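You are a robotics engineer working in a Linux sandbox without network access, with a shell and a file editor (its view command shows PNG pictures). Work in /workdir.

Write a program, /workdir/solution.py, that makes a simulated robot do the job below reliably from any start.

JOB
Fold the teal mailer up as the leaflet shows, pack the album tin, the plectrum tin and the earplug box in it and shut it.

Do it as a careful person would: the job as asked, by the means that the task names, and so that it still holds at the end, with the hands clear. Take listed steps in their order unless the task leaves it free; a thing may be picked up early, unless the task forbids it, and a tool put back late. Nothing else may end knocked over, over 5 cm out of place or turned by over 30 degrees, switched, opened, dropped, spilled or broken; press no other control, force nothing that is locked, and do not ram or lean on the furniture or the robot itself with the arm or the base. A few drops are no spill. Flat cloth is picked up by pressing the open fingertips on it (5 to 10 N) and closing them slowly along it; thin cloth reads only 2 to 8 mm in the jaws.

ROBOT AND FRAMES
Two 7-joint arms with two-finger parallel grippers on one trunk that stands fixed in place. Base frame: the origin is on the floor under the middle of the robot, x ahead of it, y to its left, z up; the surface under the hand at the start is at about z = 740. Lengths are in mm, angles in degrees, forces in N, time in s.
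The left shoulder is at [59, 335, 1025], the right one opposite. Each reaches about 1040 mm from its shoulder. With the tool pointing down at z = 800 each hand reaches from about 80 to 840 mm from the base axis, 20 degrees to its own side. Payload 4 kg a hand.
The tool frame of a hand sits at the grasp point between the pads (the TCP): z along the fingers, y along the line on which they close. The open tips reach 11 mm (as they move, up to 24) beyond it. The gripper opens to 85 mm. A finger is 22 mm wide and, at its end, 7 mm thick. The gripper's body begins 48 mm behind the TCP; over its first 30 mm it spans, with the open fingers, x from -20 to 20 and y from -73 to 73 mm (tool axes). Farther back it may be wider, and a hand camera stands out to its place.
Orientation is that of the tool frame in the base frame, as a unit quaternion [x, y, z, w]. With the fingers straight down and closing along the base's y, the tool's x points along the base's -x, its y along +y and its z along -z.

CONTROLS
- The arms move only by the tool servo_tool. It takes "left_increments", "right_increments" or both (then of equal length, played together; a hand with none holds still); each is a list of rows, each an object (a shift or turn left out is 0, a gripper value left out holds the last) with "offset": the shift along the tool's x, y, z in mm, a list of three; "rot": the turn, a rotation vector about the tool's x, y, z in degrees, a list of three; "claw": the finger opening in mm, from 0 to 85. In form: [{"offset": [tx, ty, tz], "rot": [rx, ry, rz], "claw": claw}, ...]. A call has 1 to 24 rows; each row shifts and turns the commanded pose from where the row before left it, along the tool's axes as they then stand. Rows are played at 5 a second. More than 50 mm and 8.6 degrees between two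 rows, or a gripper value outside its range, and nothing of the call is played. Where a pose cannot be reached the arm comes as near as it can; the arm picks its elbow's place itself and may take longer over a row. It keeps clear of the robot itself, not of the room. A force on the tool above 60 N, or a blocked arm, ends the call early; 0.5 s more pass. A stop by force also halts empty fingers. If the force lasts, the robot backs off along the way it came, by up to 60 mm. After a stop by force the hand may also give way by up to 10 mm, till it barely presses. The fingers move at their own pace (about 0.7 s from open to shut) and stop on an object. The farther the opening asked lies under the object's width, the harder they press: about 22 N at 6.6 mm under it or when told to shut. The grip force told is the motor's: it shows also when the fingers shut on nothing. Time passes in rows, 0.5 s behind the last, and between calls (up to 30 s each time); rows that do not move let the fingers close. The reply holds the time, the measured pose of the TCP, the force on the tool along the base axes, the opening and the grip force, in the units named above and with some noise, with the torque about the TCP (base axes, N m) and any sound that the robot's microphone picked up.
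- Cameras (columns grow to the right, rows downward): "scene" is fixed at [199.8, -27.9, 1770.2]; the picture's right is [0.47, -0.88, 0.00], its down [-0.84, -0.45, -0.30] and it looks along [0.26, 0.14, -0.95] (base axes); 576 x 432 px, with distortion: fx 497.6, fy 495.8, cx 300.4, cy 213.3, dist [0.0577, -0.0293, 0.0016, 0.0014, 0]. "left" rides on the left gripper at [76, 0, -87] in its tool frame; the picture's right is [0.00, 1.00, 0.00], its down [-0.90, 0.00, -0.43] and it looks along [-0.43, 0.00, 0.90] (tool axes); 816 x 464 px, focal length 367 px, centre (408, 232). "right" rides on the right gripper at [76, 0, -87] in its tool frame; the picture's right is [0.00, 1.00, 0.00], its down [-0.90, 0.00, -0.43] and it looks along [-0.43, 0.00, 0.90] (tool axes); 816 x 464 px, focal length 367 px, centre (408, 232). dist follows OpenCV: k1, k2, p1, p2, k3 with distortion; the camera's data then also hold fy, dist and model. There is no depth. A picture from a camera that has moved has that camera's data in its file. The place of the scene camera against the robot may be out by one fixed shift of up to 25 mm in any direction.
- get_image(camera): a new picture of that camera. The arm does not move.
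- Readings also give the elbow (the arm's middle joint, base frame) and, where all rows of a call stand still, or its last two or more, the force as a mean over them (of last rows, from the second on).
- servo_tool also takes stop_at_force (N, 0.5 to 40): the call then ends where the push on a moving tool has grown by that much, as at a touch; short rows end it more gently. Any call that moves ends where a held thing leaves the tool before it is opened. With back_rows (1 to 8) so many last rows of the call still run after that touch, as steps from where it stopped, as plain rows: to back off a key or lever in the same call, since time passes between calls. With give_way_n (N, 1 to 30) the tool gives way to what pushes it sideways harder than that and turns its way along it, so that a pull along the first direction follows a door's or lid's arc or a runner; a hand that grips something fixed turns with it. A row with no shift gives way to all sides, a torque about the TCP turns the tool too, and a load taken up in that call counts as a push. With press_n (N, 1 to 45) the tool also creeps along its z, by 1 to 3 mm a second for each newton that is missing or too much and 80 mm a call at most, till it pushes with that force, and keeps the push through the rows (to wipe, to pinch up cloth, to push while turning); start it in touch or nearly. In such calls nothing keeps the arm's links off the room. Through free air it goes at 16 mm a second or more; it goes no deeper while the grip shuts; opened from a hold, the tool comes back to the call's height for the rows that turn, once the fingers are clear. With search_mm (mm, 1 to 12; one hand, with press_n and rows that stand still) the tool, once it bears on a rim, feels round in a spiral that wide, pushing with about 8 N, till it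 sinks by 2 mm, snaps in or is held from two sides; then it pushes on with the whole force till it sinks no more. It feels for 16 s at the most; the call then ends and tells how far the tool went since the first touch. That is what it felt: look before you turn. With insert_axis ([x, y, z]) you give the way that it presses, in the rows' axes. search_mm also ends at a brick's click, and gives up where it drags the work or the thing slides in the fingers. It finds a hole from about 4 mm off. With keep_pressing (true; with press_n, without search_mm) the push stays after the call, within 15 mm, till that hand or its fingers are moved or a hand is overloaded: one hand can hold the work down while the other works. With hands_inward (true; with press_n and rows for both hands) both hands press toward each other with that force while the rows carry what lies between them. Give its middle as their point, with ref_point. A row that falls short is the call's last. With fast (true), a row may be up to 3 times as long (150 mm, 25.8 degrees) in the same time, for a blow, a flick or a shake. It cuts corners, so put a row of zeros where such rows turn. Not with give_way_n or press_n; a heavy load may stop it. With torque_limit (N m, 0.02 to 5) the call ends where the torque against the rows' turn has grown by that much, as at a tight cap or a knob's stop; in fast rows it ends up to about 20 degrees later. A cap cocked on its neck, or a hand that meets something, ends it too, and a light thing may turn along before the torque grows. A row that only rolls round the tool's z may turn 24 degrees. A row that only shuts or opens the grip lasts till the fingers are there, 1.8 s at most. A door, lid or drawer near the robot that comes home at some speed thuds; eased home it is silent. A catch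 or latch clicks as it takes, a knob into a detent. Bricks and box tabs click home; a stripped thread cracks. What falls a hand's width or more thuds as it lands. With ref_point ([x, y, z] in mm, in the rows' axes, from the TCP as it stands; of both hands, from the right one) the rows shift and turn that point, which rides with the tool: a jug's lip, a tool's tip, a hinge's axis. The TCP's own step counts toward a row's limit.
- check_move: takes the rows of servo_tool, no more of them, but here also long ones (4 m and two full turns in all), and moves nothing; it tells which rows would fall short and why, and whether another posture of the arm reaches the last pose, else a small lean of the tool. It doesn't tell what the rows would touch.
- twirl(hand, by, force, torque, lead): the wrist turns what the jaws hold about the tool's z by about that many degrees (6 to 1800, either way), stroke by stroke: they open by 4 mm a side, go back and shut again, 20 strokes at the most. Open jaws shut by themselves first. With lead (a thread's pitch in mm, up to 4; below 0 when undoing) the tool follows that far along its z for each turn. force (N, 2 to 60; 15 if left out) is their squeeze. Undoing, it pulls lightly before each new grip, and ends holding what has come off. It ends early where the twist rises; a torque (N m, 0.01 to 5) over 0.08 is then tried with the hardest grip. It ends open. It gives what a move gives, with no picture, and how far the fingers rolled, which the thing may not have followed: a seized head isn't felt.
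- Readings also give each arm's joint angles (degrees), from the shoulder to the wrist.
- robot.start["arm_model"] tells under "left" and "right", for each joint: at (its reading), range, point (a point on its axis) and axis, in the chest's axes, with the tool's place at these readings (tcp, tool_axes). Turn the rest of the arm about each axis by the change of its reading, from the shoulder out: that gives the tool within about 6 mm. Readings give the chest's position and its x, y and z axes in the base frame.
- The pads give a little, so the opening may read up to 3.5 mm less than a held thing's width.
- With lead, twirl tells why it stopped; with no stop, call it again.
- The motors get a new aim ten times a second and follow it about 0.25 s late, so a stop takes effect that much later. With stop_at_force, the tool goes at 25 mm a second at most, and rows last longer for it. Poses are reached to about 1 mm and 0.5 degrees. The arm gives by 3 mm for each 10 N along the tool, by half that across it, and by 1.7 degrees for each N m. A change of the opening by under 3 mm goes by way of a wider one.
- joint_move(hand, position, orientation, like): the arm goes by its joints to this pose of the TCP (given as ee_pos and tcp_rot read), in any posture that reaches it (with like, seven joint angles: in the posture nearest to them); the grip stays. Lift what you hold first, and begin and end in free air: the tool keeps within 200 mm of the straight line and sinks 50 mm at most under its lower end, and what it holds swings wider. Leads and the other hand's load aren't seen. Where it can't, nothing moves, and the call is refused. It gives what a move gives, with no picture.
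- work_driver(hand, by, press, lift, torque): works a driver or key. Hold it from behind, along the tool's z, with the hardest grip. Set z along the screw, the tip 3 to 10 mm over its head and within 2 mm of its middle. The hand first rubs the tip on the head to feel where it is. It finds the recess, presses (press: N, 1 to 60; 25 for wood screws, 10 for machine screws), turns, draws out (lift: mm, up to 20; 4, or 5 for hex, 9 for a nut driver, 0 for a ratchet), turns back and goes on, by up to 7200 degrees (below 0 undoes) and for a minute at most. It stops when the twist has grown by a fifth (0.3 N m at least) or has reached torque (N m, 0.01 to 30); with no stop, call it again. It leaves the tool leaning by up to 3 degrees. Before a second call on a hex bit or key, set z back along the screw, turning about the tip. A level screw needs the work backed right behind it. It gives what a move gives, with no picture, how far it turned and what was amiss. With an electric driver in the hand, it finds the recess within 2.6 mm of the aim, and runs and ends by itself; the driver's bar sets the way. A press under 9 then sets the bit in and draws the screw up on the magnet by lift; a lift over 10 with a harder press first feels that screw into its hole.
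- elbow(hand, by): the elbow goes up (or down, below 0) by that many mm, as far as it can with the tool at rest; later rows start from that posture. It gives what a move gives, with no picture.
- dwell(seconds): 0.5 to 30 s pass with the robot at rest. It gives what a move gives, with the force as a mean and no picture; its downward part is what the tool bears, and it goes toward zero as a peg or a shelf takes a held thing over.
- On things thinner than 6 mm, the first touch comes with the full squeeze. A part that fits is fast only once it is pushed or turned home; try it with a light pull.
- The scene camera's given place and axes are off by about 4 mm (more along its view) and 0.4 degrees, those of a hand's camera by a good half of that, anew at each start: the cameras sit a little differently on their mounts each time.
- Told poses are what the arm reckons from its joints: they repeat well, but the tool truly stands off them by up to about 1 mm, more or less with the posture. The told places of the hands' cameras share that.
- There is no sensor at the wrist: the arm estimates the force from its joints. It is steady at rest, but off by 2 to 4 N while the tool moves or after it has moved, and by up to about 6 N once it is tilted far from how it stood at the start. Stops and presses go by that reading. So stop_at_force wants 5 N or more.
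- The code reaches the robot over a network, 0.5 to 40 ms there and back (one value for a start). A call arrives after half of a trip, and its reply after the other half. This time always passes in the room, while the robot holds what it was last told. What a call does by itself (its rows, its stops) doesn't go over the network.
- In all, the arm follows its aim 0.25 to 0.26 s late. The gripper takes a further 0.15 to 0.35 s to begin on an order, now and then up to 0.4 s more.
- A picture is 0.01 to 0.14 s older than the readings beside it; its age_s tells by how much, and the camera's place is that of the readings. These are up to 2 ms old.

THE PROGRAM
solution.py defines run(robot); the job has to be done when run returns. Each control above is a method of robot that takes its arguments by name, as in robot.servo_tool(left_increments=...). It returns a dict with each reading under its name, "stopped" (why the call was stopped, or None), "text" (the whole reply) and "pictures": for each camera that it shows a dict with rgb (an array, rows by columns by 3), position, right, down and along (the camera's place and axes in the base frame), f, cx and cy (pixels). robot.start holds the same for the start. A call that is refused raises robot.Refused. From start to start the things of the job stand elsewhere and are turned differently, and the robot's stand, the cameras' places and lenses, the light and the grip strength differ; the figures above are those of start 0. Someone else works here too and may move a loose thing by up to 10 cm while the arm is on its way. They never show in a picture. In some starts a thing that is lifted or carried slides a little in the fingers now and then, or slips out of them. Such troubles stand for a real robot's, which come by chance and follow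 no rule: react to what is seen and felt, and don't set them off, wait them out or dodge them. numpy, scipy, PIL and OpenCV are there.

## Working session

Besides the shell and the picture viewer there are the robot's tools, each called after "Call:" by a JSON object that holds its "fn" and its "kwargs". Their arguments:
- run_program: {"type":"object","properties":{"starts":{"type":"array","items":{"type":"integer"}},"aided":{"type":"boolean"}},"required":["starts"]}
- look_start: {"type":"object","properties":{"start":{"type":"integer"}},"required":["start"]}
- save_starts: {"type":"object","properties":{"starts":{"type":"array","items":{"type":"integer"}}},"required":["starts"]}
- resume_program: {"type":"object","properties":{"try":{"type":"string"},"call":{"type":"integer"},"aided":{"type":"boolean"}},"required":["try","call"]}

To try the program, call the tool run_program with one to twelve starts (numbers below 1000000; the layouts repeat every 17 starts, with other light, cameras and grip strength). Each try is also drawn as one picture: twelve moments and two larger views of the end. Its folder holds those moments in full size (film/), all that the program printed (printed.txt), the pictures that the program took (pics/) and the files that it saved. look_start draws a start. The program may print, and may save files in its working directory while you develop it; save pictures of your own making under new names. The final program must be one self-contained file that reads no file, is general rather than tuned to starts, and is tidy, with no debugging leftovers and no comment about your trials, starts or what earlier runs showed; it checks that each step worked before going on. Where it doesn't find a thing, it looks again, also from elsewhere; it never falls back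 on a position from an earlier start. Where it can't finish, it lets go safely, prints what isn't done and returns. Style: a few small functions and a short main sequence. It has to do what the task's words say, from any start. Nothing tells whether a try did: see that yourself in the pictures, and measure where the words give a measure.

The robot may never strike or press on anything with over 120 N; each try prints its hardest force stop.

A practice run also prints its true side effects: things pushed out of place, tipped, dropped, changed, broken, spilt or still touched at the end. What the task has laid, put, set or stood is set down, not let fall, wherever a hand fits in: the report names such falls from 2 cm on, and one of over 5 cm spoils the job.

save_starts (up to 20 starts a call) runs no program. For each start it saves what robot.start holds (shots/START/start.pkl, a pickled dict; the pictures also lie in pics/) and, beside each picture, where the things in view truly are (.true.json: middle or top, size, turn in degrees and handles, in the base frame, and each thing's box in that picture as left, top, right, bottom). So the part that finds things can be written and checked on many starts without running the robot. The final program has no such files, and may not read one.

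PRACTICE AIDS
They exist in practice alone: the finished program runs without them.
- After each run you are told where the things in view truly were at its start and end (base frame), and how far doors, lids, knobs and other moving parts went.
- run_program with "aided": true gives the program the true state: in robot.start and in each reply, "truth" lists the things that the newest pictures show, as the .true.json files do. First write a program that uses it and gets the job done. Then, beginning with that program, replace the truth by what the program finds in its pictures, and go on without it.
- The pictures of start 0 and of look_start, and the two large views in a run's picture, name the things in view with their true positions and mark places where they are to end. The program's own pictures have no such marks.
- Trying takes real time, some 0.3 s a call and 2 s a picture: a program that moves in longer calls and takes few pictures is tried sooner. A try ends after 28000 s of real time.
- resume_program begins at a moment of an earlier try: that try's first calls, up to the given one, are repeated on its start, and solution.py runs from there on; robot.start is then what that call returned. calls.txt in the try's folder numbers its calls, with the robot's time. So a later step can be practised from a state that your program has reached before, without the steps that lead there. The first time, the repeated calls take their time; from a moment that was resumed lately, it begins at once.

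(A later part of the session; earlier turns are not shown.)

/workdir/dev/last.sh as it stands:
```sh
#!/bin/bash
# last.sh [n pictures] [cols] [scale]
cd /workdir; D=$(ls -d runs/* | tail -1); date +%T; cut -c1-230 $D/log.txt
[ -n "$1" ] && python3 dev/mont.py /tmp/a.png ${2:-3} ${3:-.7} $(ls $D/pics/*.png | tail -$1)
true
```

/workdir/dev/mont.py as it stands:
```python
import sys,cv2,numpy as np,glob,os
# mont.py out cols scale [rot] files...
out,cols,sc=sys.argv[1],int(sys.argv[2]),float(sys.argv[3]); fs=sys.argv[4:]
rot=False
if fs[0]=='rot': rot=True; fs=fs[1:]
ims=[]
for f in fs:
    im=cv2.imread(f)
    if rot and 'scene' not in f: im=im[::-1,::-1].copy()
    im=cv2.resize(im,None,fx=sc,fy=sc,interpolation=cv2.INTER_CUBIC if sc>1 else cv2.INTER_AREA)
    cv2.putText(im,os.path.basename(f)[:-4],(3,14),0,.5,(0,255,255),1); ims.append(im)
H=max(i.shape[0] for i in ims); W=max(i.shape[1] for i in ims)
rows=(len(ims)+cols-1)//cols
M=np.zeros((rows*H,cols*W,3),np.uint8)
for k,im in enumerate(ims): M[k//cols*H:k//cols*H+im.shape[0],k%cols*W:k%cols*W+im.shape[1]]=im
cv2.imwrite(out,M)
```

Call:
{"fn": "resume_program", "kwargs": {"try": "015_start1", "call": 24, "aided": true}}

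```text
start 1: the program ran to its end; ended at 182 s after 58 calls; force stops 0; side effects: order box is still touched; picture: runs/019_start1/film.png
truly, at the start (base frame, mm): teal mailer middle [429.0, -82.0, 741.0], turned -85.0 degrees; album tin middle [444.0, 276.0, 748.0], turned -146.0 degrees; teal mailer inside top [433.0, -81.0, 743.0], turned -85.0 degrees; plectrum tin middle [640.0, 145.0, 748.0], turned -165.0 degrees; earplug box middle [663.0, -289.0, 748.0], turned 156.0 degrees; teal mailer left inner wall middle [413.0, 114.0, 741.0], turned to 0.0 degrees (shut 90.0, open 0.0); teal mailer left wall top middle [416.0, 76.0, 741.0], turned to 0.0 degrees (shut 90.0, open 0.0); teal mailer left back ear middle [508.0, 29.0, 741.0], turned to 0.0 degrees (shut 90.0, open 0.0); teal mailer left outer wall middle [419.0, 37.0, 741.0], turned to -0.0 degrees (shut 90.0, open 0.0); teal mailer left lid wing middle [597.0, 31.0, 741.0], turned to 0.0 degrees (shut 90.0, open 0.0); teal mailer right back ear middle [526.0, -178.0, 741.0], turned to 0.0 degrees (shut 90.0, open 0.0); teal mailer right wall top middle [443.0, -239.0, 741.0], turned to 0.0 degrees (shut 90.0, open 0.0); teal mailer right outer wall middle [440.0, -200.0, 741.0], turned to -0.0 degrees (shut 90.0, open 0.0); teal mailer right inner wall middle [446.0, -277.0, 741.0], turned to 0.0 degrees (shut 90.0, open 0.0); teal mailer right lid wing middle [614.0, -164.0, 741.0], turned to 0.0 degrees (shut 90.0, open 0.0); teal mailer back wall middle [519.0, -74.0, 741.0], turned to -0.0 degrees (shut 90.0, open 0.0)
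truly, at the end (base frame, mm): teal mailer middle [458.0, -62.0, 741.0], turned -93.0 degrees; album tin middle [444.0, 276.0, 748.0], turned -146.0 degrees; teal mailer inside top [462.0, -62.0, 743.0], turned -93.0 degrees; plectrum tin middle [640.0, 145.0, 748.0], turned -165.0 degrees; earplug box middle [669.0, -266.0, 748.0], turned 162.0 degrees; teal mailer left outer wall middle [463.0, 57.0, 742.0], turned to 0.3 degrees (shut 90.0, open 0.0); teal mailer left front ear middle [375.0, 46.0, 742.0], turned to 1.2 degrees (shut 90.0, open 0.0); teal mailer front wall middle [369.0, -58.0, 742.0], turned to 0.2 degrees (shut 90.0, open 0.0); teal mailer right inner wall middle [452.0, -195.0, 838.0], turned to 44.7 degrees (shut 90.0, open 0.0); teal mailer left wall top middle [465.0, 96.0, 742.0], turned to -0.3 degrees (shut 90.0, open 0.0); teal mailer left back ear middle [541.0, 38.0, 765.0], turned to -5.9 degrees (shut 90.0, open 0.0); teal mailer back wall middle [536.0, -65.0, 768.0], turned to 48.3 degrees (shut 90.0, open 0.0); teal mailer right lid wing middle [523.0, -141.0, 842.0], turned to 80.2 degrees (shut 90.0, open 0.0); teal mailer right wall top middle [453.0, -172.0, 809.0], turned to -60.4 degrees (shut 90.0, open 0.0); teal mailer tuck flap middle [540.0, -66.0, 930.0], turned to 0.2 degrees (shut 90.0, open 0.0); teal mailer left inner wall middle [467.0, 134.0, 742.0], turned to 0.4 degrees (shut 90.0, open 0.0)
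truly, parts that move: teal mailer left inner wall turns from 90 (shut) to 0 (open) degrees: 0 at the start, 0 to 1 on the way, 0.4 at the end; teal mailer left wall top turns from 90 (shut) to 0 (open) degrees: 0 at the start, -0.8 to 0.7 on the way, -0.3 at the end; teal mailer left back ear turns from 90 (shut) to 0 (open) degrees: 0 at the start, -28.6 to 0 on the way, -5.9 at the end; teal mailer left outer wall turns from 90 (shut) to 0 (open) degrees: -0 at the start, -0.2 to 0.7 on the way, 0.3 at the end; teal mailer left lid wing turns from 90 (shut) to 0 (open) degrees: 0 at the start, 0 to 26.1 on the way, 8.8 at the end; teal mailer right back ear turns from 90 (shut) to 0 (open) degrees: 0 at the start, -28.6 to 141.7 on the way, 88.6 at the end; teal mailer right wall top turns from 90 (shut) to 0 (open) degrees: 0 at the start, -140 to 35.6 on the way, -60.4 at the end; teal mailer right outer wall turns from 90 (shut) to 0 (open) degrees: -0 at the start, -0 to 131.7 on the way, 88.8 at the end
```

```bash
cd /workdir && dev/last.sh | grep -E '=|rror|ound' | sed 's/F \[[^]]*\]//'
```

```text
25 60s main R [84.8 59.4 128.2] e [1.7 0.3 2.9] w 3.1  BOX [452.8 -49.3 -90.8 0.0] lid=2 back=87
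28 68s main R [-0.8 36.3 46.7] e [-0.9 -0.4 0.9] w 64.4  back=122 lid=12
29 70s main R [-1.0 23.7 35.6] e [-1.0 4.6 6.1] w 65.1  back=139 Lbe=-4 Rbe=-4
31 71s main R [-1.2 20.7 31.8] e [-1.2 6.5 11.2] w 63.7  back=144 Lbe=-14 Rbe=-14
32 79s main BOX [451.8 -49.7 -91.1 0.0] back=149 Lbe=-29 Rbe=-29
33 80s main R [-1.5 37.0 42.4] e [-201.5 -130.3 -87.8] w 64.4  BOX [447.4 -48.6 -91.0 0.0] back=124 Lbe=-12 Rbe=-12 stopped in row 3 (right hand): the held thing left the tool; the commanded pose is now the measure
34 83s main L [-172.8 10.1 7.0] e [1.7 0.7 9.7] w 72.4  R [199.5 166.9 130.0] e [0.2 -0.8 -0.2] w 64.4 F [-0.4 -0.6 2.9] back=90
40 95s pin_floor L [-33.6 -5.1 5.1] e [-0.4 -1.9 12.1] w 0.0  BOX [455.0 -52.1 -92.1 0.0] Lwing=26 back=42 lid=105 Lbe=-5
45 103s lift_off L [-37.3 -6.3 61.8] e [-1.2 -1.9 -1.2] w 0.0  BOX [455.7 -55.0 -92.4 0.0] Lwing=12 lid=63 back=63 Lbe=-9
46 108s pin_side L [-180.1 -14.2 5.9] e [-0.1 1.5 8.6] w 72.4  BOX [456.2 -54.0 -93.1 0.0] back=65 lid=58
47 111s raise_front R [-3.3 -24.2 25.0] e [1.0 -0.5 0.3] w 64.4  back=62 lid=55
49 119s raise_front R [0.7 -143.3 98.5] e [0.3 -0.7 0.1] w 64.4  back=64
56 132s fold_ear R [57.6 -26.9 17.6] e [-0.1 -1.4 0.5] w 0.0  Rbe=-9
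59 144s fold_ear R [58.4 24.9 16.4] e [-0.2 -0.2 -0.7] w 0.0  Rbe=132 back=68 Lwing=9
61 151s fold_ear R [164.7 20.6 49.9] e [-0.9 -0.7 -0.2] w 0.0  Rbe=76
65 159s pry R [246.2 0.4 6.6] e [8.1 0.7 -1.1] w 64.8  Rinner=5 Rtop=4
66 161s lift_panel R [82.2 -1.3 130.2] e [-0.8 -0.1 -0.5] w 64.8  BOX [457.1 -61.2 -92.8 0.0] Rinner=12 Rtop=36 Rwing=98 Lbe=-6 Rwall=73 back=49
67 163s main R [247.8 -1.9 115.9] e [-1.2 0.3 -0.7] w 64.8  Rinner=3 Lbe=-9 back=64 lid=50 Rtop=16
68 166s main R [186.6 -11.4 71.9] e [-0.5 0.4 -1.0] w 49.7  Rwall=32 Rwing=52
69 169s main R [77.6 -10.6 73.8] e [0.7 0.9 0.9] w 49.3  Rinner=-27 Rtop=-42 Rwall=100 Rwing=104 Rbe=108 back=57
70 170s main R [76.3 -10.6 65.7] e [1.4 1.1 1.5] w 44.8  Rinner=-33 Rwall=105 Rwing=115 Rbe=118
71 172s main R [74.3 -10.6 61.2] e [-0.3 1.4 4.7] w 38.1  Rwall=110 Rbe=127 Rwing=125 Lbe=-7
72 173s main R [68.7 -10.4 57.8] e [-5.9 1.4 9.8] w 31.5  Rinner=18 Rtop=-90 Rwall=117 Rbe=138 Rwing=138
73 174s main R [63.2 -9.9 58.3] e [-13.2 1.9 15.0] w 20.3  Rinner=62 Rtop=-128 Rwall=121 Rbe=140 Lbe=-4
74 175s main R [60.6 -9.8 60.0] e [-17.1 1.7 18.1] w 16.4  Rinner=72 back=37
75 177s main R [58.8 -9.8 62.0] e [-20.6 1.9 21.7] w 12.2  Rinner=79 Rtop=-124 Rbe=138 Rwing=136 back=34
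76 178s main R [57.5 -9.6 64.6] e [-21.8 2.0 24.1] w 3.1  Rinner=87 Rtop=-119 Rwall=118 Rbe=129 Rwing=125
79 180s main R [64.8 -9.5 53.8] e [-14.1 0.6 11.3] w 42.3  BOX [457.9 -62.1 -92.7 0.0] Rinner=63 Rtop=-140 Rwall=132 Rbe=142 Lbe=-2 back=24
80 181s main R [77.3 -8.9 103.2] e [-2.5 1.3 -58.9] w 39.5  Rinner=50 Rtop=-54 Rwing=82 Rwall=89 Rbe=89 Lbe=-5 back=46 stopped in row 3 (right hand): the held thing left the tool; the commanded pose is now the meas
81 182s main L [-41.9 -19.4 5.1] e [0.7 0.5 12.0] w 0.0  R [81.3 -11.3 162.1] e [1.3 -0.9 0.0] w 39.9 F [-0.7 -0.5 2.3] Rinner=45 back=48 Rwing=80 Rtop=-60
```

```bash
cd /workdir; ls; ls src dev runs; wc -l src/* dev/*.py
```

```text
dev
pics
runs
shots
solution.py
src
start0
dev:
aid.py
base0.py
build.py
kin.py
last.sh
lib1.py
m1.py
m2.py
mock.py
mont.py
ortho.py
sim.py

runs:
002_start3
003_start13
004_start13
005_start13
006_start13
007_start13
008_start13
009_start13
010_start13
011_start13
012_start1
012_start18
013_start1
014_start1
015_start1
016_start1
017_start1
018_start1
019_start1

src:
a_core.py
d_fold.py
  197 src/a_core.py
  139 src/d_fold.py
   80 dev/aid.py
   30 dev/base0.py
   11 dev/build.py
   34 dev/kin.py
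   82 dev/lib1.py
   19 dev/m1.py
   34 dev/m2.py
  152 dev/mock.py
   16 dev/mont.py
   26 dev/ortho.py
    5 dev/sim.py
  825 total
```

```bash
cd /workdir; cat src/a_core.py src/d_fold.py
```

```text
"""Fold the teal mailer, pack the three things in it and shut it.

Most poses are given in the mailer's frame: the origin lies on the table under the middle of its
floor, X runs to the right side wall, Y to the back wall and lid, Z up. Moves are written for the
right hand and mirrored for the left one. Lengths are in mm, angles in degrees.
"""
import re

import cv2
import numpy as np
from scipy.spatial.transform import Rotation

X, Y, Z = np.eye(3)
TABLE = 740.0
CARD = 2.6


class Failed(Exception):
    """A step did not work and could not be put right."""


# ---------------------------------------------------------------- geometry

def shift(*v):
    T = np.eye(4)
    T[:3, 3] = np.hstack(v)
    return T


def turn(axis, deg, about=(0, 0, 0)):
    T = np.eye(4)
    T[:3, :3] = cv2.Rodrigues(np.radians(deg) * np.asarray(axis, float))[0]
    T[:3, 3] = about - T[:3, :3] @ about
    return T


def apply(T, points):
    return np.asarray(points, float) @ T[:3, :3].T + T[:3, 3]


def heading(T):
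    return np.degrees(np.arctan2(T[1, 0], T[0, 0]))


def wrap(deg, period=360):
    return (deg + period / 2) % period - period / 2


def on_table(x, y, yaw):
    return shift(x, y, TABLE) @ turn(Z, yaw)


# ---------------------------------------------------------------- the blank

def make_panels():
    """name: (parent, point on the crease, crease axis, outline), all as the blank lies flat."""
    def whole(half):
        return half + [(-x, y) for x, y in half[::-1]]

    ear = [(80, 57), (124, 57), (129, 62), (129, 106.5), (104.5, 120), (80, 122)]
    panels = {
        "floor": (None, (0, 0), X, whole([(83.3, -54), (83.3, 54)])),
        "front": ("floor", (0, -54), -X, whole([(4, -114), (9, -118), (11, -124), (80, -124), (80, -54)])),
        "back": ("floor", (0, 54), X, whole([(80, 54), (80, 125)])),
        "lid": ("back", (0, 125), X, whole([(72.1, 125), (72.1, 229.5)])),
        "flap": ("lid", (0, 229.5), X, whole([(67, 229.5), (67, 274), (64.5, 284), (57.5, 291), (48, 293.5)])),
    }
    sides = {
        "front ear": ("front", 80, [(x, -y) for x, y in ear[::-1]]),
        "back ear": ("back", 80, ear),
        "wing": ("lid", 72.1, [(72.1, 127.3), (84, 129.5), (100, 138), (117, 152), (133, 171), (133, 200.5), (72.1, 222)]),
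        "wall": ("floor", 83.3, [(83.3, -54.5), (154.3, -54.5), (154.3, 54.5), (83.3, 54.5)]),
        "top": ("wall", 154.3, [(154.3, -51), (161.2, -51), (161.2, 51), (154.3, 51)]),
        "inner": ("top", 161.2, [(161.2, -51), (229, -47.7), (229, 47.7), (161.2, 51)]),
    }
    for side, sign in (("right", 1), ("left", -1)):
        for name, (parent, crease, outline) in sides.items():
            parent = f"{side} {parent}" if parent in sides else parent
            outline = [(sign * x, y) for x, y in outline[::sign]]
            panels[f"{side} {name}"] = (parent, (sign * crease, 0), -sign * Y, outline)
    return panels


PANELS = make_panels()


def panel_poses(frame, folds):
    poses = {None: frame}
    for name, (parent, point, axis, _) in PANELS.items():
        poses[name] = poses[parent] @ turn(axis, folds.get(name, 0), (*point, CARD / 2))
    return poses


# ---------------------------------------------------------------- hands

def tip_reach(claw):
    """How far the fingertips stand beyond the TCP at this opening."""
    return np.sqrt(57.5 ** 2 - (claw / 2 - 5.5) ** 2) - 33.3


def attitude(camera, out=0, back=0):
    """Fingers down with the camera toward a heading, then the wrist leant outward and backward."""
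    return turn(X, -back) @ turn(Y, out) @ turn(Z, camera) @ turn(X, 180)


def tips(point, att, claw=0, x=0, y=0):
    """The waypoint that brings the spot (x, y) of the fingertips' plane to a point."""
    return shift(point) @ att @ shift(-x, -y, -tip_reach(claw)), claw


class Hand:
    """One arm, with the pose that it was last told."""

    def __init__(self, rig, name):
        self.rig, self.name = rig, name
        self.sign = 1 if name == "right" else -1
        self.aim, self.claw = self.pose(), 85

    def read(self, what):
        return np.array(self.rig.reply[f"{self.name}_{what}"])

    def pose(self):
        T = shift(self.read("ee_pos"))
        T[:3, :3] = Rotation.from_quat(self.read("tcp_rot")).as_matrix()
        return T

    def mirrored(self, T):
        return np.diag([self.sign, 1, 1, 1]) @ T @ np.diag([1, self.sign, 1, 1])

    def place(self, frame, way):
        """Right-hand waypoints in a frame, as this hand's waypoints in the base frame."""
        return [(frame @ self.mirrored(T), claw) for T, claw in way]

    def local(self, frame):
        return self.mirrored(np.linalg.inv(frame) @ self.pose())

    def steps(self, way, step):
        """Waypoints cut into steps that fit one row each."""
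        poses, (start, opening) = [], (self.aim, self.claw)
        for goal, claw in way:
            travel = goal[:3, 3] - start[:3, 3]
            swing = Rotation.from_matrix(start[:3, :3].T @ goal[:3, :3]).as_rotvec(degrees=True)
            count = int(max(np.linalg.norm(travel) / step, np.linalg.norm(swing) / 8.5)) + 1
            for part in np.arange(1, count + 1) / count:
                poses.append((shift(travel * part) @ start @ turn(swing, part), opening + (claw - opening) * part))
            start, opening = goal, claw
        return poses

    def row(self, goal, claw):
        change = np.linalg.inv(self.aim) @ goal
        self.aim, self.claw = goal, claw
        swing = Rotation.from_matrix(change[:3, :3]).as_rotvec(degrees=True)
        return {"offset": change[:3, 3].tolist(), "rot": swing.tolist(), "claw": float(np.clip(claw, 0, 85))}

    def go(self, frame, way, step=45):
        self.rig.play({self: self.place(frame, way)}, step)

    def nudge(self, by, claw=None, step=45):
        self.rig.play({self: [(shift(by) @ self.aim, self.claw if claw is None else claw)]}, step)


class Rig:
    """The robot and its latest readings."""

    def __init__(self, robot):
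        self.robot, self.reply = robot, robot.start
        self.left, self.right = self.hands = Hand(self, "left"), Hand(self, "right")
        self.left.other, self.right.other = self.right, self.left

    def call(self, control, **arguments):
        self.reply = {**self.reply, **getattr(self.robot, control)(**arguments)}
        return self.reply

    def wait(self, seconds):
        self.call("dwell", seconds=seconds)

    def resync(self):
        for hand in self.hands:
            hand.aim = hand.pose()

    def play(self, ways, step=45):
        """Move one hand or both through waypoints in the base frame."""
        steps = {hand: hand.steps(way, step) for hand, way in ways.items()}
        count = max(map(len, steps.values()))
        for first in range(0, count, 24):
            rows = {f"{hand.name}_increments": [hand.row(*poses[min(i, len(poses) - 1)])
                                                for i in range(first, min(first + 24, count))]
                    for hand, poses in steps.items()}
            reply = self.call("servo_tool", **rows)
            if "left the tool" in (reply["stopped"] or ""):  # also told where the fingers only let go of card
                done = first + int(re.search(r"\d+", reply["stopped"])[0]) - 1
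                rest = {hand: steps.get(hand, [])[done:] or [(hand.aim, hand.claw)] for hand in self.hands}
                self.resync()
                return self.play(rest, step)
            if reply["stopped"] or "out of reach" in reply["text"]:
                self.resync()
                raise Failed(reply["stopped"] or "a pose was out of reach")


# ---------------------------------------------------------------- folding

def lift_off(hand, height=70):
    hand.nudge(height * Z)


def park(hand, frame):
    """The way up and out to the hand's own side."""
    now = hand.local(frame)
    return hand.place(frame, [(shift(0, 0, max(0, 130 - now[2, 3])) @ now, hand.claw),
                              (shift(250, -20, 230) @ attitude(225, 25), hand.claw)])


def pin_floor(hand, frame, y=0):
    att = attitude(270, 40)
    hand.go(frame, [tips((30, y, z), att) for z in (110, 20, 8, 2, -7)])


def pin_side(hand, frame):
    att = attitude(180, 25)
    hand.go(frame, [tips((185, 0, z), att, 70, x=-11) for z in (90, 16, 4, -2, -8)])


def slide(rig, frames, corners):
    """Take the blank through frames with the left and right fingertips in two of its inner corners."""
    def way(hand, frame, z):
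        x, y = corners[hand.sign > 0]
        camera = 90 * round(wrap(180 - hand.sign * 45 - heading(frames[len(frames) // 2])) / 90)
        return frame @ tips((144 * x, 69.5 * y, z), attitude(camera))[0], 0

    rig.play({hand: [way(hand, frames[0], z) for z in (100, 14, 3, -0.5)] for hand in rig.hands})
    rig.play({hand: [way(hand, frame, -0.5) for frame in frames[1:]] for hand in rig.hands}, step=14)
    rig.play({hand: [way(hand, frames[-1], z) for z in (8, 100)] for hand in rig.hands})


def at_edge(radius, angle, camera, up=0, roll=0, yaw=0, finger=0, claw=64):
    """Two fingers side by side behind a panel. Its crease is the X axis and it lies toward -Y."""
    point = apply(turn(X, -angle), (finger * (claw / 2 + 3), -radius, 0))
    spot = (finger * (claw / 2 + 3), 11, up - tip_reach(claw))
    return shift(point) @ turn(Z, yaw) @ turn(Y, roll) @ shift(np.negative(spot)) @ attitude(camera), claw


def pry(hand, crease, length, camera):
    """Raise a flat panel's edge: one finger rubs it up until the other can get below it."""
    def first(gap, height, roll, yaw):
        T, claw = at_edge(length + gap, 0, camera, 0, roll, yaw, -1)
        return shift(0, 0, height) @ T, claw

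    hand.go(crease, [first(10, z, -1, -6) for z in (60, 14, 3, -1, -1)]
            + [first(gap, -0.7, -1, -6) for gap in (2, -3, -6)])
    hand.go(crease, [first(-6, 5, 3, -6), first(-7, 11, 8, -4), first(-5, 13, 9, 2), first(-1, 13, 9, 6)])


def swing(length, angles, camera):
    """Carry a pried panel round by its edge."""
    return [at_edge(length - np.interp(a, (15, 40), (6, 3)), a, camera, np.interp(a, (10, 40), (10, 14)),
                    *np.interp(a, (25, 70), (1, 0)) * np.array((9, 6)), 1) for a in angles]


def lift_panel(hand, crease, length, camera, angle):
    pry(hand, crease, length, camera)
    hand.go(crease, swing(length, np.linspace(np.degrees(14 / length), angle, 10), camera))


def on_wing(back, lid, claw, out=0):
    """The fingers either side of the lid's right wing."""
    T, _ = tips((84, 178, CARD / 2), turn(Z, 20) @ attitude(90, 90))
    return panel_poses(np.eye(4), {"back": back, "lid": lid})["lid"] @ T @ shift(0, 0, -out), claw


def raise_back(rig, box, goal):
    hand, holder = rig.right, rig.left
    crease = box.frame @ turn(Z, 180) @ shift(0, -54, 0)
    hand.go(crease, [(shift(0, 0, 100) @ at_edge(250, 0, 270)[0], 64)])
    pin_floor(holder, box.frame, -30)
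    lift_panel(hand, crease, 239.5, 270, 85)
    hand.go(crease, swing(245, (70, 55, 40), 270) + swing(285, (45,), 270))
    hand.go(box.frame, [(shift(230, 150, 200) @ attitude(130, 45), 70)])
    box.look(hand)
    back, lid = box.folds["back"], box.folds["lid"]
    hand.go(box.frame, [on_wing(back, lid, 70, 80), on_wing(back, lid, 70)] + [on_wing(back, lid, 0)] * 3)
    hand.go(box.frame, [on_wing(b, np.interp(b, (back, 80), (lid, 0)), 0) for b in (*np.linspace(back, 95, 9), 85, 75, 65, 55, 45)])
    lift_off(holder)
    box.frame = goal
    hand.go(goal, [on_wing(45, 0, 0)], step=14)
    pin_side(holder, box.frame)
    box.look(holder)
    hand.go(box.frame, [on_wing(b, 0, 0) for b in np.linspace(50, 146, 14)])
    rig.wait(6)
    hand.go(box.frame, [on_wing(b, np.interp(b, (78, 100), (-8, 0)), 0) for b in np.linspace(140, 78, 9)])
    hand.go(box.frame, [on_wing(78, -8, 50), on_wing(78, -8, 50, 90)])
    lift_off(holder)


def raise_front(rig, box):
    hand, holder = rig.right, rig.left
    crease = box.frame @ shift(0, -54, 0)

    def push(*angles):
        return [at_edge(56, a, 270) for a in angles]

    hand.go(crease, [(shift(0, 0, 100) @ at_edge(80, 0, 270)[0], 64)])
    pin_floor(holder, box.frame, 5)
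    lift_panel(hand, crease, 70, 270, 70)
    hand.go(crease, swing(75, (50, 30), 270) + [at_edge(78, 10, 270)])
    lift_off(holder)
    pin_side(holder, box.frame)
    hand.go(crease, push(25, 40, 55, 70, 85, 100, 115, 128, 138, 146, 154))
    rig.wait(6)
    hand.go(crease, push(120, 100, 80, 60) + [at_edge(120, 55, 270)])
    lift_off(holder)


def fold_ear(hand, frame, end):
    """end is -1 for the front ear, 1 for the back one."""
    att = attitude(180, 60)

    def behind(angle, gap=0):
        c, s = np.cos(np.radians(angle)), np.sin(np.radians(angle))
        offset = gap + 1.3 + max(5.5 * abs(s) + 6.5 * abs(c), 13 * abs(c))
        return np.array((80 + 36 * c + offset * s, end * (56 - 36 * s + offset * c), 17))

    start = behind(0, 14)
    hand.go(frame, [tips(start + (50, 0, 30), att), tips(start, att)] + [tips(behind(a), att) for a in range(0, 145, 12)])
    hand.rig.wait(4)
    hand.go(frame, [tips(behind(a), att) for a in (120, 100, 80)] + [tips((165, end * 22, 50), att)])


def astride(rolled):
    """One fingertip outside the upright outer wall, the other on the inner wall, rolled over by so much."""
    top = min(90, 0.8 * rolled)
    pose = panel_poses(np.eye(4), {"right wall": 90, "right top": top, "right inner": rolled - top})["right inner"]
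    upper = apply(pose, (161.2 + np.interp(rolled, (40, 80, 120, 180), (22, 15, 15, 26)), -10, 0))
    lean = np.interp(rolled, (40, 100, 140, 180), (68, 50, 36, 0))
    claw = (85 - upper[0]) / np.cos(np.radians(lean))
    press = np.interp(rolled, (90, 120), (0, 6))
    return tips(upper - press * Z, attitude(270, lean), claw, y=claw / 2)
```

```bash
cd /workdir; cat dev/aid.py dev/build.py dev/last.sh; for f in dev/m*.py; do echo "#### $f"; done; cat dev/m1.py dev/m2.py; ls -t dev/m*.py | head -1 | xargs cat
```

```text
# ================= practice only: logging and true state
import pickle, sys
LOG = sys.stdout if 'MOCK' in globals() else open('log.txt', 'w')
def log(*a):
    print(*[' '.join('%.1f' % v for v in x).join('[]') if isinstance(x, np.ndarray) else '%.1f' % x if isinstance(x, float) else x for x in a], file=LOG, flush=True)
TRUE_NAMES = {'front wall': 'front', 'back wall': 'back', 'lid': 'lid', 'tuck flap': 'flap'}
for _s in ('left', 'right'):
    TRUE_NAMES.update({f'{_s} {a}': f'{_s} {b}' for a, b in {'front ear': 'front ear', 'back ear': 'back ear', 'lid wing': 'wing', 'outer wall': 'wall', 'wall top': 'top', 'inner wall': 'inner'}.items()})
SHORT = {n: n if ' ' not in n else n[0].upper() + {'front ear': 'fe', 'back ear': 'be'}.get(n.split(' ', 1)[1], n.split()[1]) for n in PANELS}
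def true_state(reply):
    if 'mock' in reply:
        T, folds, items = reply['mock']
        return on_table(*T[:2, 3], heading(T)), folds, items, np.degrees(np.arccos(min(1, T[2, 2])))
    things = {t['name']: t for t in reply.get('truth') or []}
    if 'teal mailer' not in things: return None, {TRUE_NAMES[n[12:]]: t['now'] for n, t in things.items() if n[12:] in TRUE_NAMES}, {}, 0
    parts = {TRUE_NAMES[n[12:]]: t for n, t in things.items() if n[12:] in TRUE_NAMES}
    folds = {n: t['now'] for n, t in parts.items()}
    m = things['teal mailer']; a = [0j]; b = [complex(*m['centre'][:2])]; poses = panel_poses(np.eye(4), folds)
    for n, t in parts.items():
        p = PANELS[n][0]
        while p in folds: p = PANELS[p][0]
        if p != 'floor': continue
        y = {'front ear': -90.2, 'back ear': 90.2, 'wing': 175.9}.get(n.split(' ', 1)[-1], PANELS[n][1][1])
        a.append(complex(*apply(poses[n], (PANELS[n][1][0], y, 1.3))[:2])); b.append(complex(*t['pivot'][:2]))
    a, b = np.array(a), np.array(b); q = np.sum((b - b.mean()) * np.conj(a - a.mean())) + 3300 * np.exp(1j * np.radians(m['yaw'])); q /= abs(q); o = b.mean() - q * a.mean()
    items = {n: shift(t['centre']) @ turn(Z, t['yaw']) @ turn(X, t['tilt']) for n, t in things.items() if n in ('album tin', 'plectrum tin', 'earplug box')}
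    return on_table(o.real, o.imag, np.degrees(np.angle(q))), folds, items, m['tilt']
_call = Rig.call
HIST = []; SEEN = {}
def logged(self, control, **kw):
    r = _call(self, control, **kw); F, folds, items, tilt = true_state(r)
    box = getattr(self, 'box', None)
    HIST.append({'n': CALL0 + len(HIST) + 1, 'control': control, 'reply': {k: v for k, v in r.items() if k != 'pictures'}, 'aim': {h.name: (h.aim.tolist(), float(h.claw)) for h in self.hands},
                 'pic': {c: {k: v for k, v in p.items()} for c, p in (r.get('pictures') or {}).items()} if control == 'get_image' else None,
                 'box': None if box is None else (box.frame.tolist(), {k: float(v) for k, v in box.folds.items()}), 'extra': dev_extra(self)})
    out = [HIST[-1]['n'], '%.0fs' % r['clock'], next(f.f_code.co_name for f in iter_frames() if f.f_code.co_name not in ('logged', 'play', 'go', 'nudge', 'wait', '<genexpr>', '<listcomp>', 'iter_frames'))]
    G = F if F is not None else box.frame if box is not None else np.eye(4)
    for h in self.hands:
        if h.name + '_increments' in kw or kw.get('hand') == h.name:
            w = float(h.read('gripper_width'))
            out += [h.name[0].upper(), apply(np.linalg.inv(G) @ h.pose(), (0, 0, tip_reach(w))), 'e', G[:3, :3].T @ (h.pose() - h.aim)[:3, 3], 'w', w]
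            if 'mock' not in r: out += ['F', G[:3, :3].T @ h.read('wrist_force')]
    if F is not None:
        now = np.array([*F[:2, 3], heading(F), tilt])
        if np.abs(now - SEEN.get('pose', 0)).max() > .8: out += ['BOX', now]; SEEN['pose'] = now
    for n, a in folds.items():
        if abs(a - SEEN.get(n, 0)) > 1.5: out.append('%s=%.0f' % (SHORT[n], a)); SEEN[n] = a
    out += [l[:170] for l in r['text'].split('\n') if l and not l.startswith(('left_', 'right_', 'chest', 'clock', 'taken')) and 'joints allow' not in l and 'mean' not in l]
    out += ['{%s %.0f}' % kv for kv in r.get('notes', {}).items() if kv[0][0] == '!' or ('pad' not in kv[0] and 'finger' not in kv[0] and kv[1] > .05)]
    if len(out) > 3: log(*out)
    return r
def dev_extra(rig): return {h.name: h.mount.tolist() for h in rig.hands if hasattr(h, 'mount')}
def iter_frames():
    f = sys._getframe()
    while f: yield f; f = f.f_back
Rig.call = logged
CALL0 = 0
def dump():
    if 'MOCK' not in globals(): pickle.dump(HIST, open('hist.pkl', 'wb'))
RESUME = None
class TrueBox:
    def __init__(s, rig): s.rig = rig; s.frame = np.eye(4); s.folds = {}; s.update()
    def update(s):
        F, folds, s.items, _ = true_state(s.rig.reply); s.folds.update(folds)
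        if F is not None: s.frame = F
    def look(s, *cams):
        for c in cams: s.rig.call('get_image', camera=getattr(c, 'name', c)); s.update()
        s.update()
def dev_start(robot, Box=TrueBox):
    rig = Rig(robot); rig.box = box = Box(rig)
    if RESUME:
        for h in rig.hands: h.aim, h.claw = np.array(RESUME['aim'][h.name][0]), RESUME['aim'][h.name][1]
        if RESUME['box']: box.frame, box.folds = np.array(RESUME['box'][0]), dict(RESUME['box'][1])
    return rig, box
def run(robot):
    import traceback
    try: main(robot)
    except Exception: log(traceback.format_exc()[-700:])
    dump()
"""build.py main.py [try call] : solution.py = src parts + aid + dev main"""
import sys,glob,pickle,os
os.chdir('/workdir')
def source(main):
    return ''.join(open(f).read() for f in sorted(glob.glob('src/*.py')))+open('dev/aid.py').read()+open(main).read()
if __name__=='__main__':
    s=source(sys.argv[1])
    if len(sys.argv)>2:
        d=glob.glob('runs/%03d_*'%int(sys.argv[2]))[0]; n=int(sys.argv[3]); h=next(h for h in pickle.load(open(d+'/hist.pkl','rb')) if h['n']==n)
        s+='\nCALL0=%d\nRESUME=%r\n'%(n,{k:h[k] for k in ('aim','box','extra')}); print(os.path.basename(d),n)
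    open('solution.py','w').write(s); compile(s,'s','exec')
#!/bin/bash
# last.sh [n pictures] [cols] [scale]
cd /workdir; D=$(ls -d runs/* | tail -1); date +%T; cut -c1-230 $D/log.txt
[ -n "$1" ] && python3 dev/mont.py /tmp/a.png ${2:-3} ${3:-.7} $(ls $D/pics/*.png | tail -$1)
true
#### dev/m1.py
#### dev/m2.py
#### dev/mock.py
#### dev/mont.py
def main(robot):
    rig, box = dev_start(robot); R, L = rig.right, rig.left
    slide(rig, [box.frame, on_table(380, -50, -90)], ((-1,1),(1,-1)))
    rig.play({L: park(L, box.frame)})
    R.go(box.frame, [(shift(0,100,250)@attitude(c), 64) for c in (200, 90)])
    box.look(R, L)
    raise_back(rig, box, on_table(460, -50, -90))
    rig.play({h: park(h, box.frame) for h in rig.hands})
    box.look(R, L)
    raise_front(rig, box)
    rig.play({R: park(R, box.frame)})
    pin_floor(L, box.frame)
    box.look(L, R)
    for end in (-1, 1): fold_ear(R, box.frame, end)
    rig.play({R: park(R, box.frame)})
    box.look(R)
    crease = box.frame @ turn(Z, 90) @ shift(0, -83.3, 0)
    lift_panel(R, crease, 145.7, 90, 60)
    for a in (75,90,100,110): R.go(crease, swing(145.7, (a-5,a), 90))
def main(robot):
    rig, box = dev_start(robot); R, L = rig.right, rig.left
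    R.go(box.frame, [on_wing(b, 0, 0) for b in np.linspace(140, 88, 9)])
    R.go(box.frame, [on_wing(88, 0, 60)]*3+[on_wing(88, 0, 60, 90)])
    box.look(R)
    crease = box.frame @ turn(Z, 180) @ shift(0, -54, 0)
    def push(*angles): return [(turn(X,15,apply(turn(X,-a),(0,-56,0)))@at_edge(56, a, 270)[0],64) for a in angles]
    R.go(crease, [(shift(-170,-60,90)@push(50)[0][0],64),(shift(0,-40,30)@push(50)[0][0],64)]+push(60,80,100,120,135,145))
    box.look('scene')
    R.go(crease, push(155)); rig.wait(8)
    R.go(crease, push(135,120,100,80,60)+[(shift(0,-40,30)@push(50)[0][0],64),(shift(-200,-60,90)@push(50)[0][0],64)])
    lift_off(L)
    rig.play({h: park(h, box.frame) for h in rig.hands})
    box.look(R)
    raise_front(rig, box)
    rig.play({R: park(R, box.frame)})
    pin_floor(L, box.frame, -8)
    box.look(L, R)
    for end in (-1, 1): fold_ear(R, box.frame, end)
    rig.play({R: park(R, box.frame)})
    box.look(R)
    crease = box.frame @ turn(Z, 90) @ shift(0, -83.3, 0)
    lift_panel(R, crease, 148, 90, 95)
    R.go(crease, swing(149, (80, 65, 50), 90) + swing(200, (40,), 90))
    T, w = astride(40)
    R.go(box.frame, [(shift(110, 0, 0) @ T, w)])
    R.go(box.frame, [(T, w)], step=20)
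    for a in ((55,70), (85,100), (115,130), (145,160), (170,), (180,)):
        R.go(box.frame, [astride(b) for b in a], step=10)
    R.go(box.frame, [(astride(180)[0], 0)]*3)
    box.look(R, L)
    R.go(box.frame, [(astride(180)[0], 40)]*3)
    R.nudge(120*Z)
    box.look(R)
def main(robot):
    rig, box = dev_start(robot); R, L = rig.right, rig.left
    R.go(box.frame, [on_wing(b, 0, 0) for b in np.linspace(140, 88, 9)])
    R.go(box.frame, [on_wing(88, 0, 60)]*3+[on_wing(88, 0, 60, 90)])
    box.look(R)
    crease = box.frame @ turn(Z, 180) @ shift(0, -54, 0)
    def push(*angles): return [(turn(X,15,apply(turn(X,-a),(0,-56,0)))@at_edge(56, a, 270)[0],64) for a in angles]
    R.go(crease, [(shift(-170,-60,90)@push(50)[0][0],64),(shift(0,-40,30)@push(50)[0][0],64)]+push(60,80,100,120,135,145))
    box.look('scene')
    R.go(crease, push(155)); rig.wait(8)
    R.go(crease, push(135,120,100,80,60)+[(shift(0,-40,30)@push(50)[0][0],64),(shift(-200,-60,90)@push(50)[0][0],64)])
    lift_off(L)
    rig.play({h: park(h, box.frame) for h in rig.hands})
    box.look(R)
    raise_front(rig, box)
    rig.play({R: park(R, box.frame)})
    pin_floor(L, box.frame, -8)
    box.look(L, R)
    for end in (-1, 1): fold_ear(R, box.frame, end)
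    rig.play({R: park(R, box.frame)})
    box.look(R)
    crease = box.frame @ turn(Z, 90) @ shift(0, -83.3, 0)
    lift_panel(R, crease, 148, 90, 95)
    R.go(crease, swing(149, (80, 65, 50), 90) + swing(200, (40,), 90))
    T, w = astride(40)
    R.go(box.frame, [(shift(110, 0, 0) @ T, w)])
    R.go(box.frame, [(T, w)], step=20)
    for a in ((55,70), (85,100), (115,130), (145,160), (170,), (180,)):
        R.go(box.frame, [astride(b) for b in a], step=10)
    R.go(box.frame, [(astride(180)[0], 0)]*3)
    box.look(R, L)
    R.go(box.frame, [(astride(180)[0], 40)]*3)
    R.nudge(120*Z)
    box.look(R)
```

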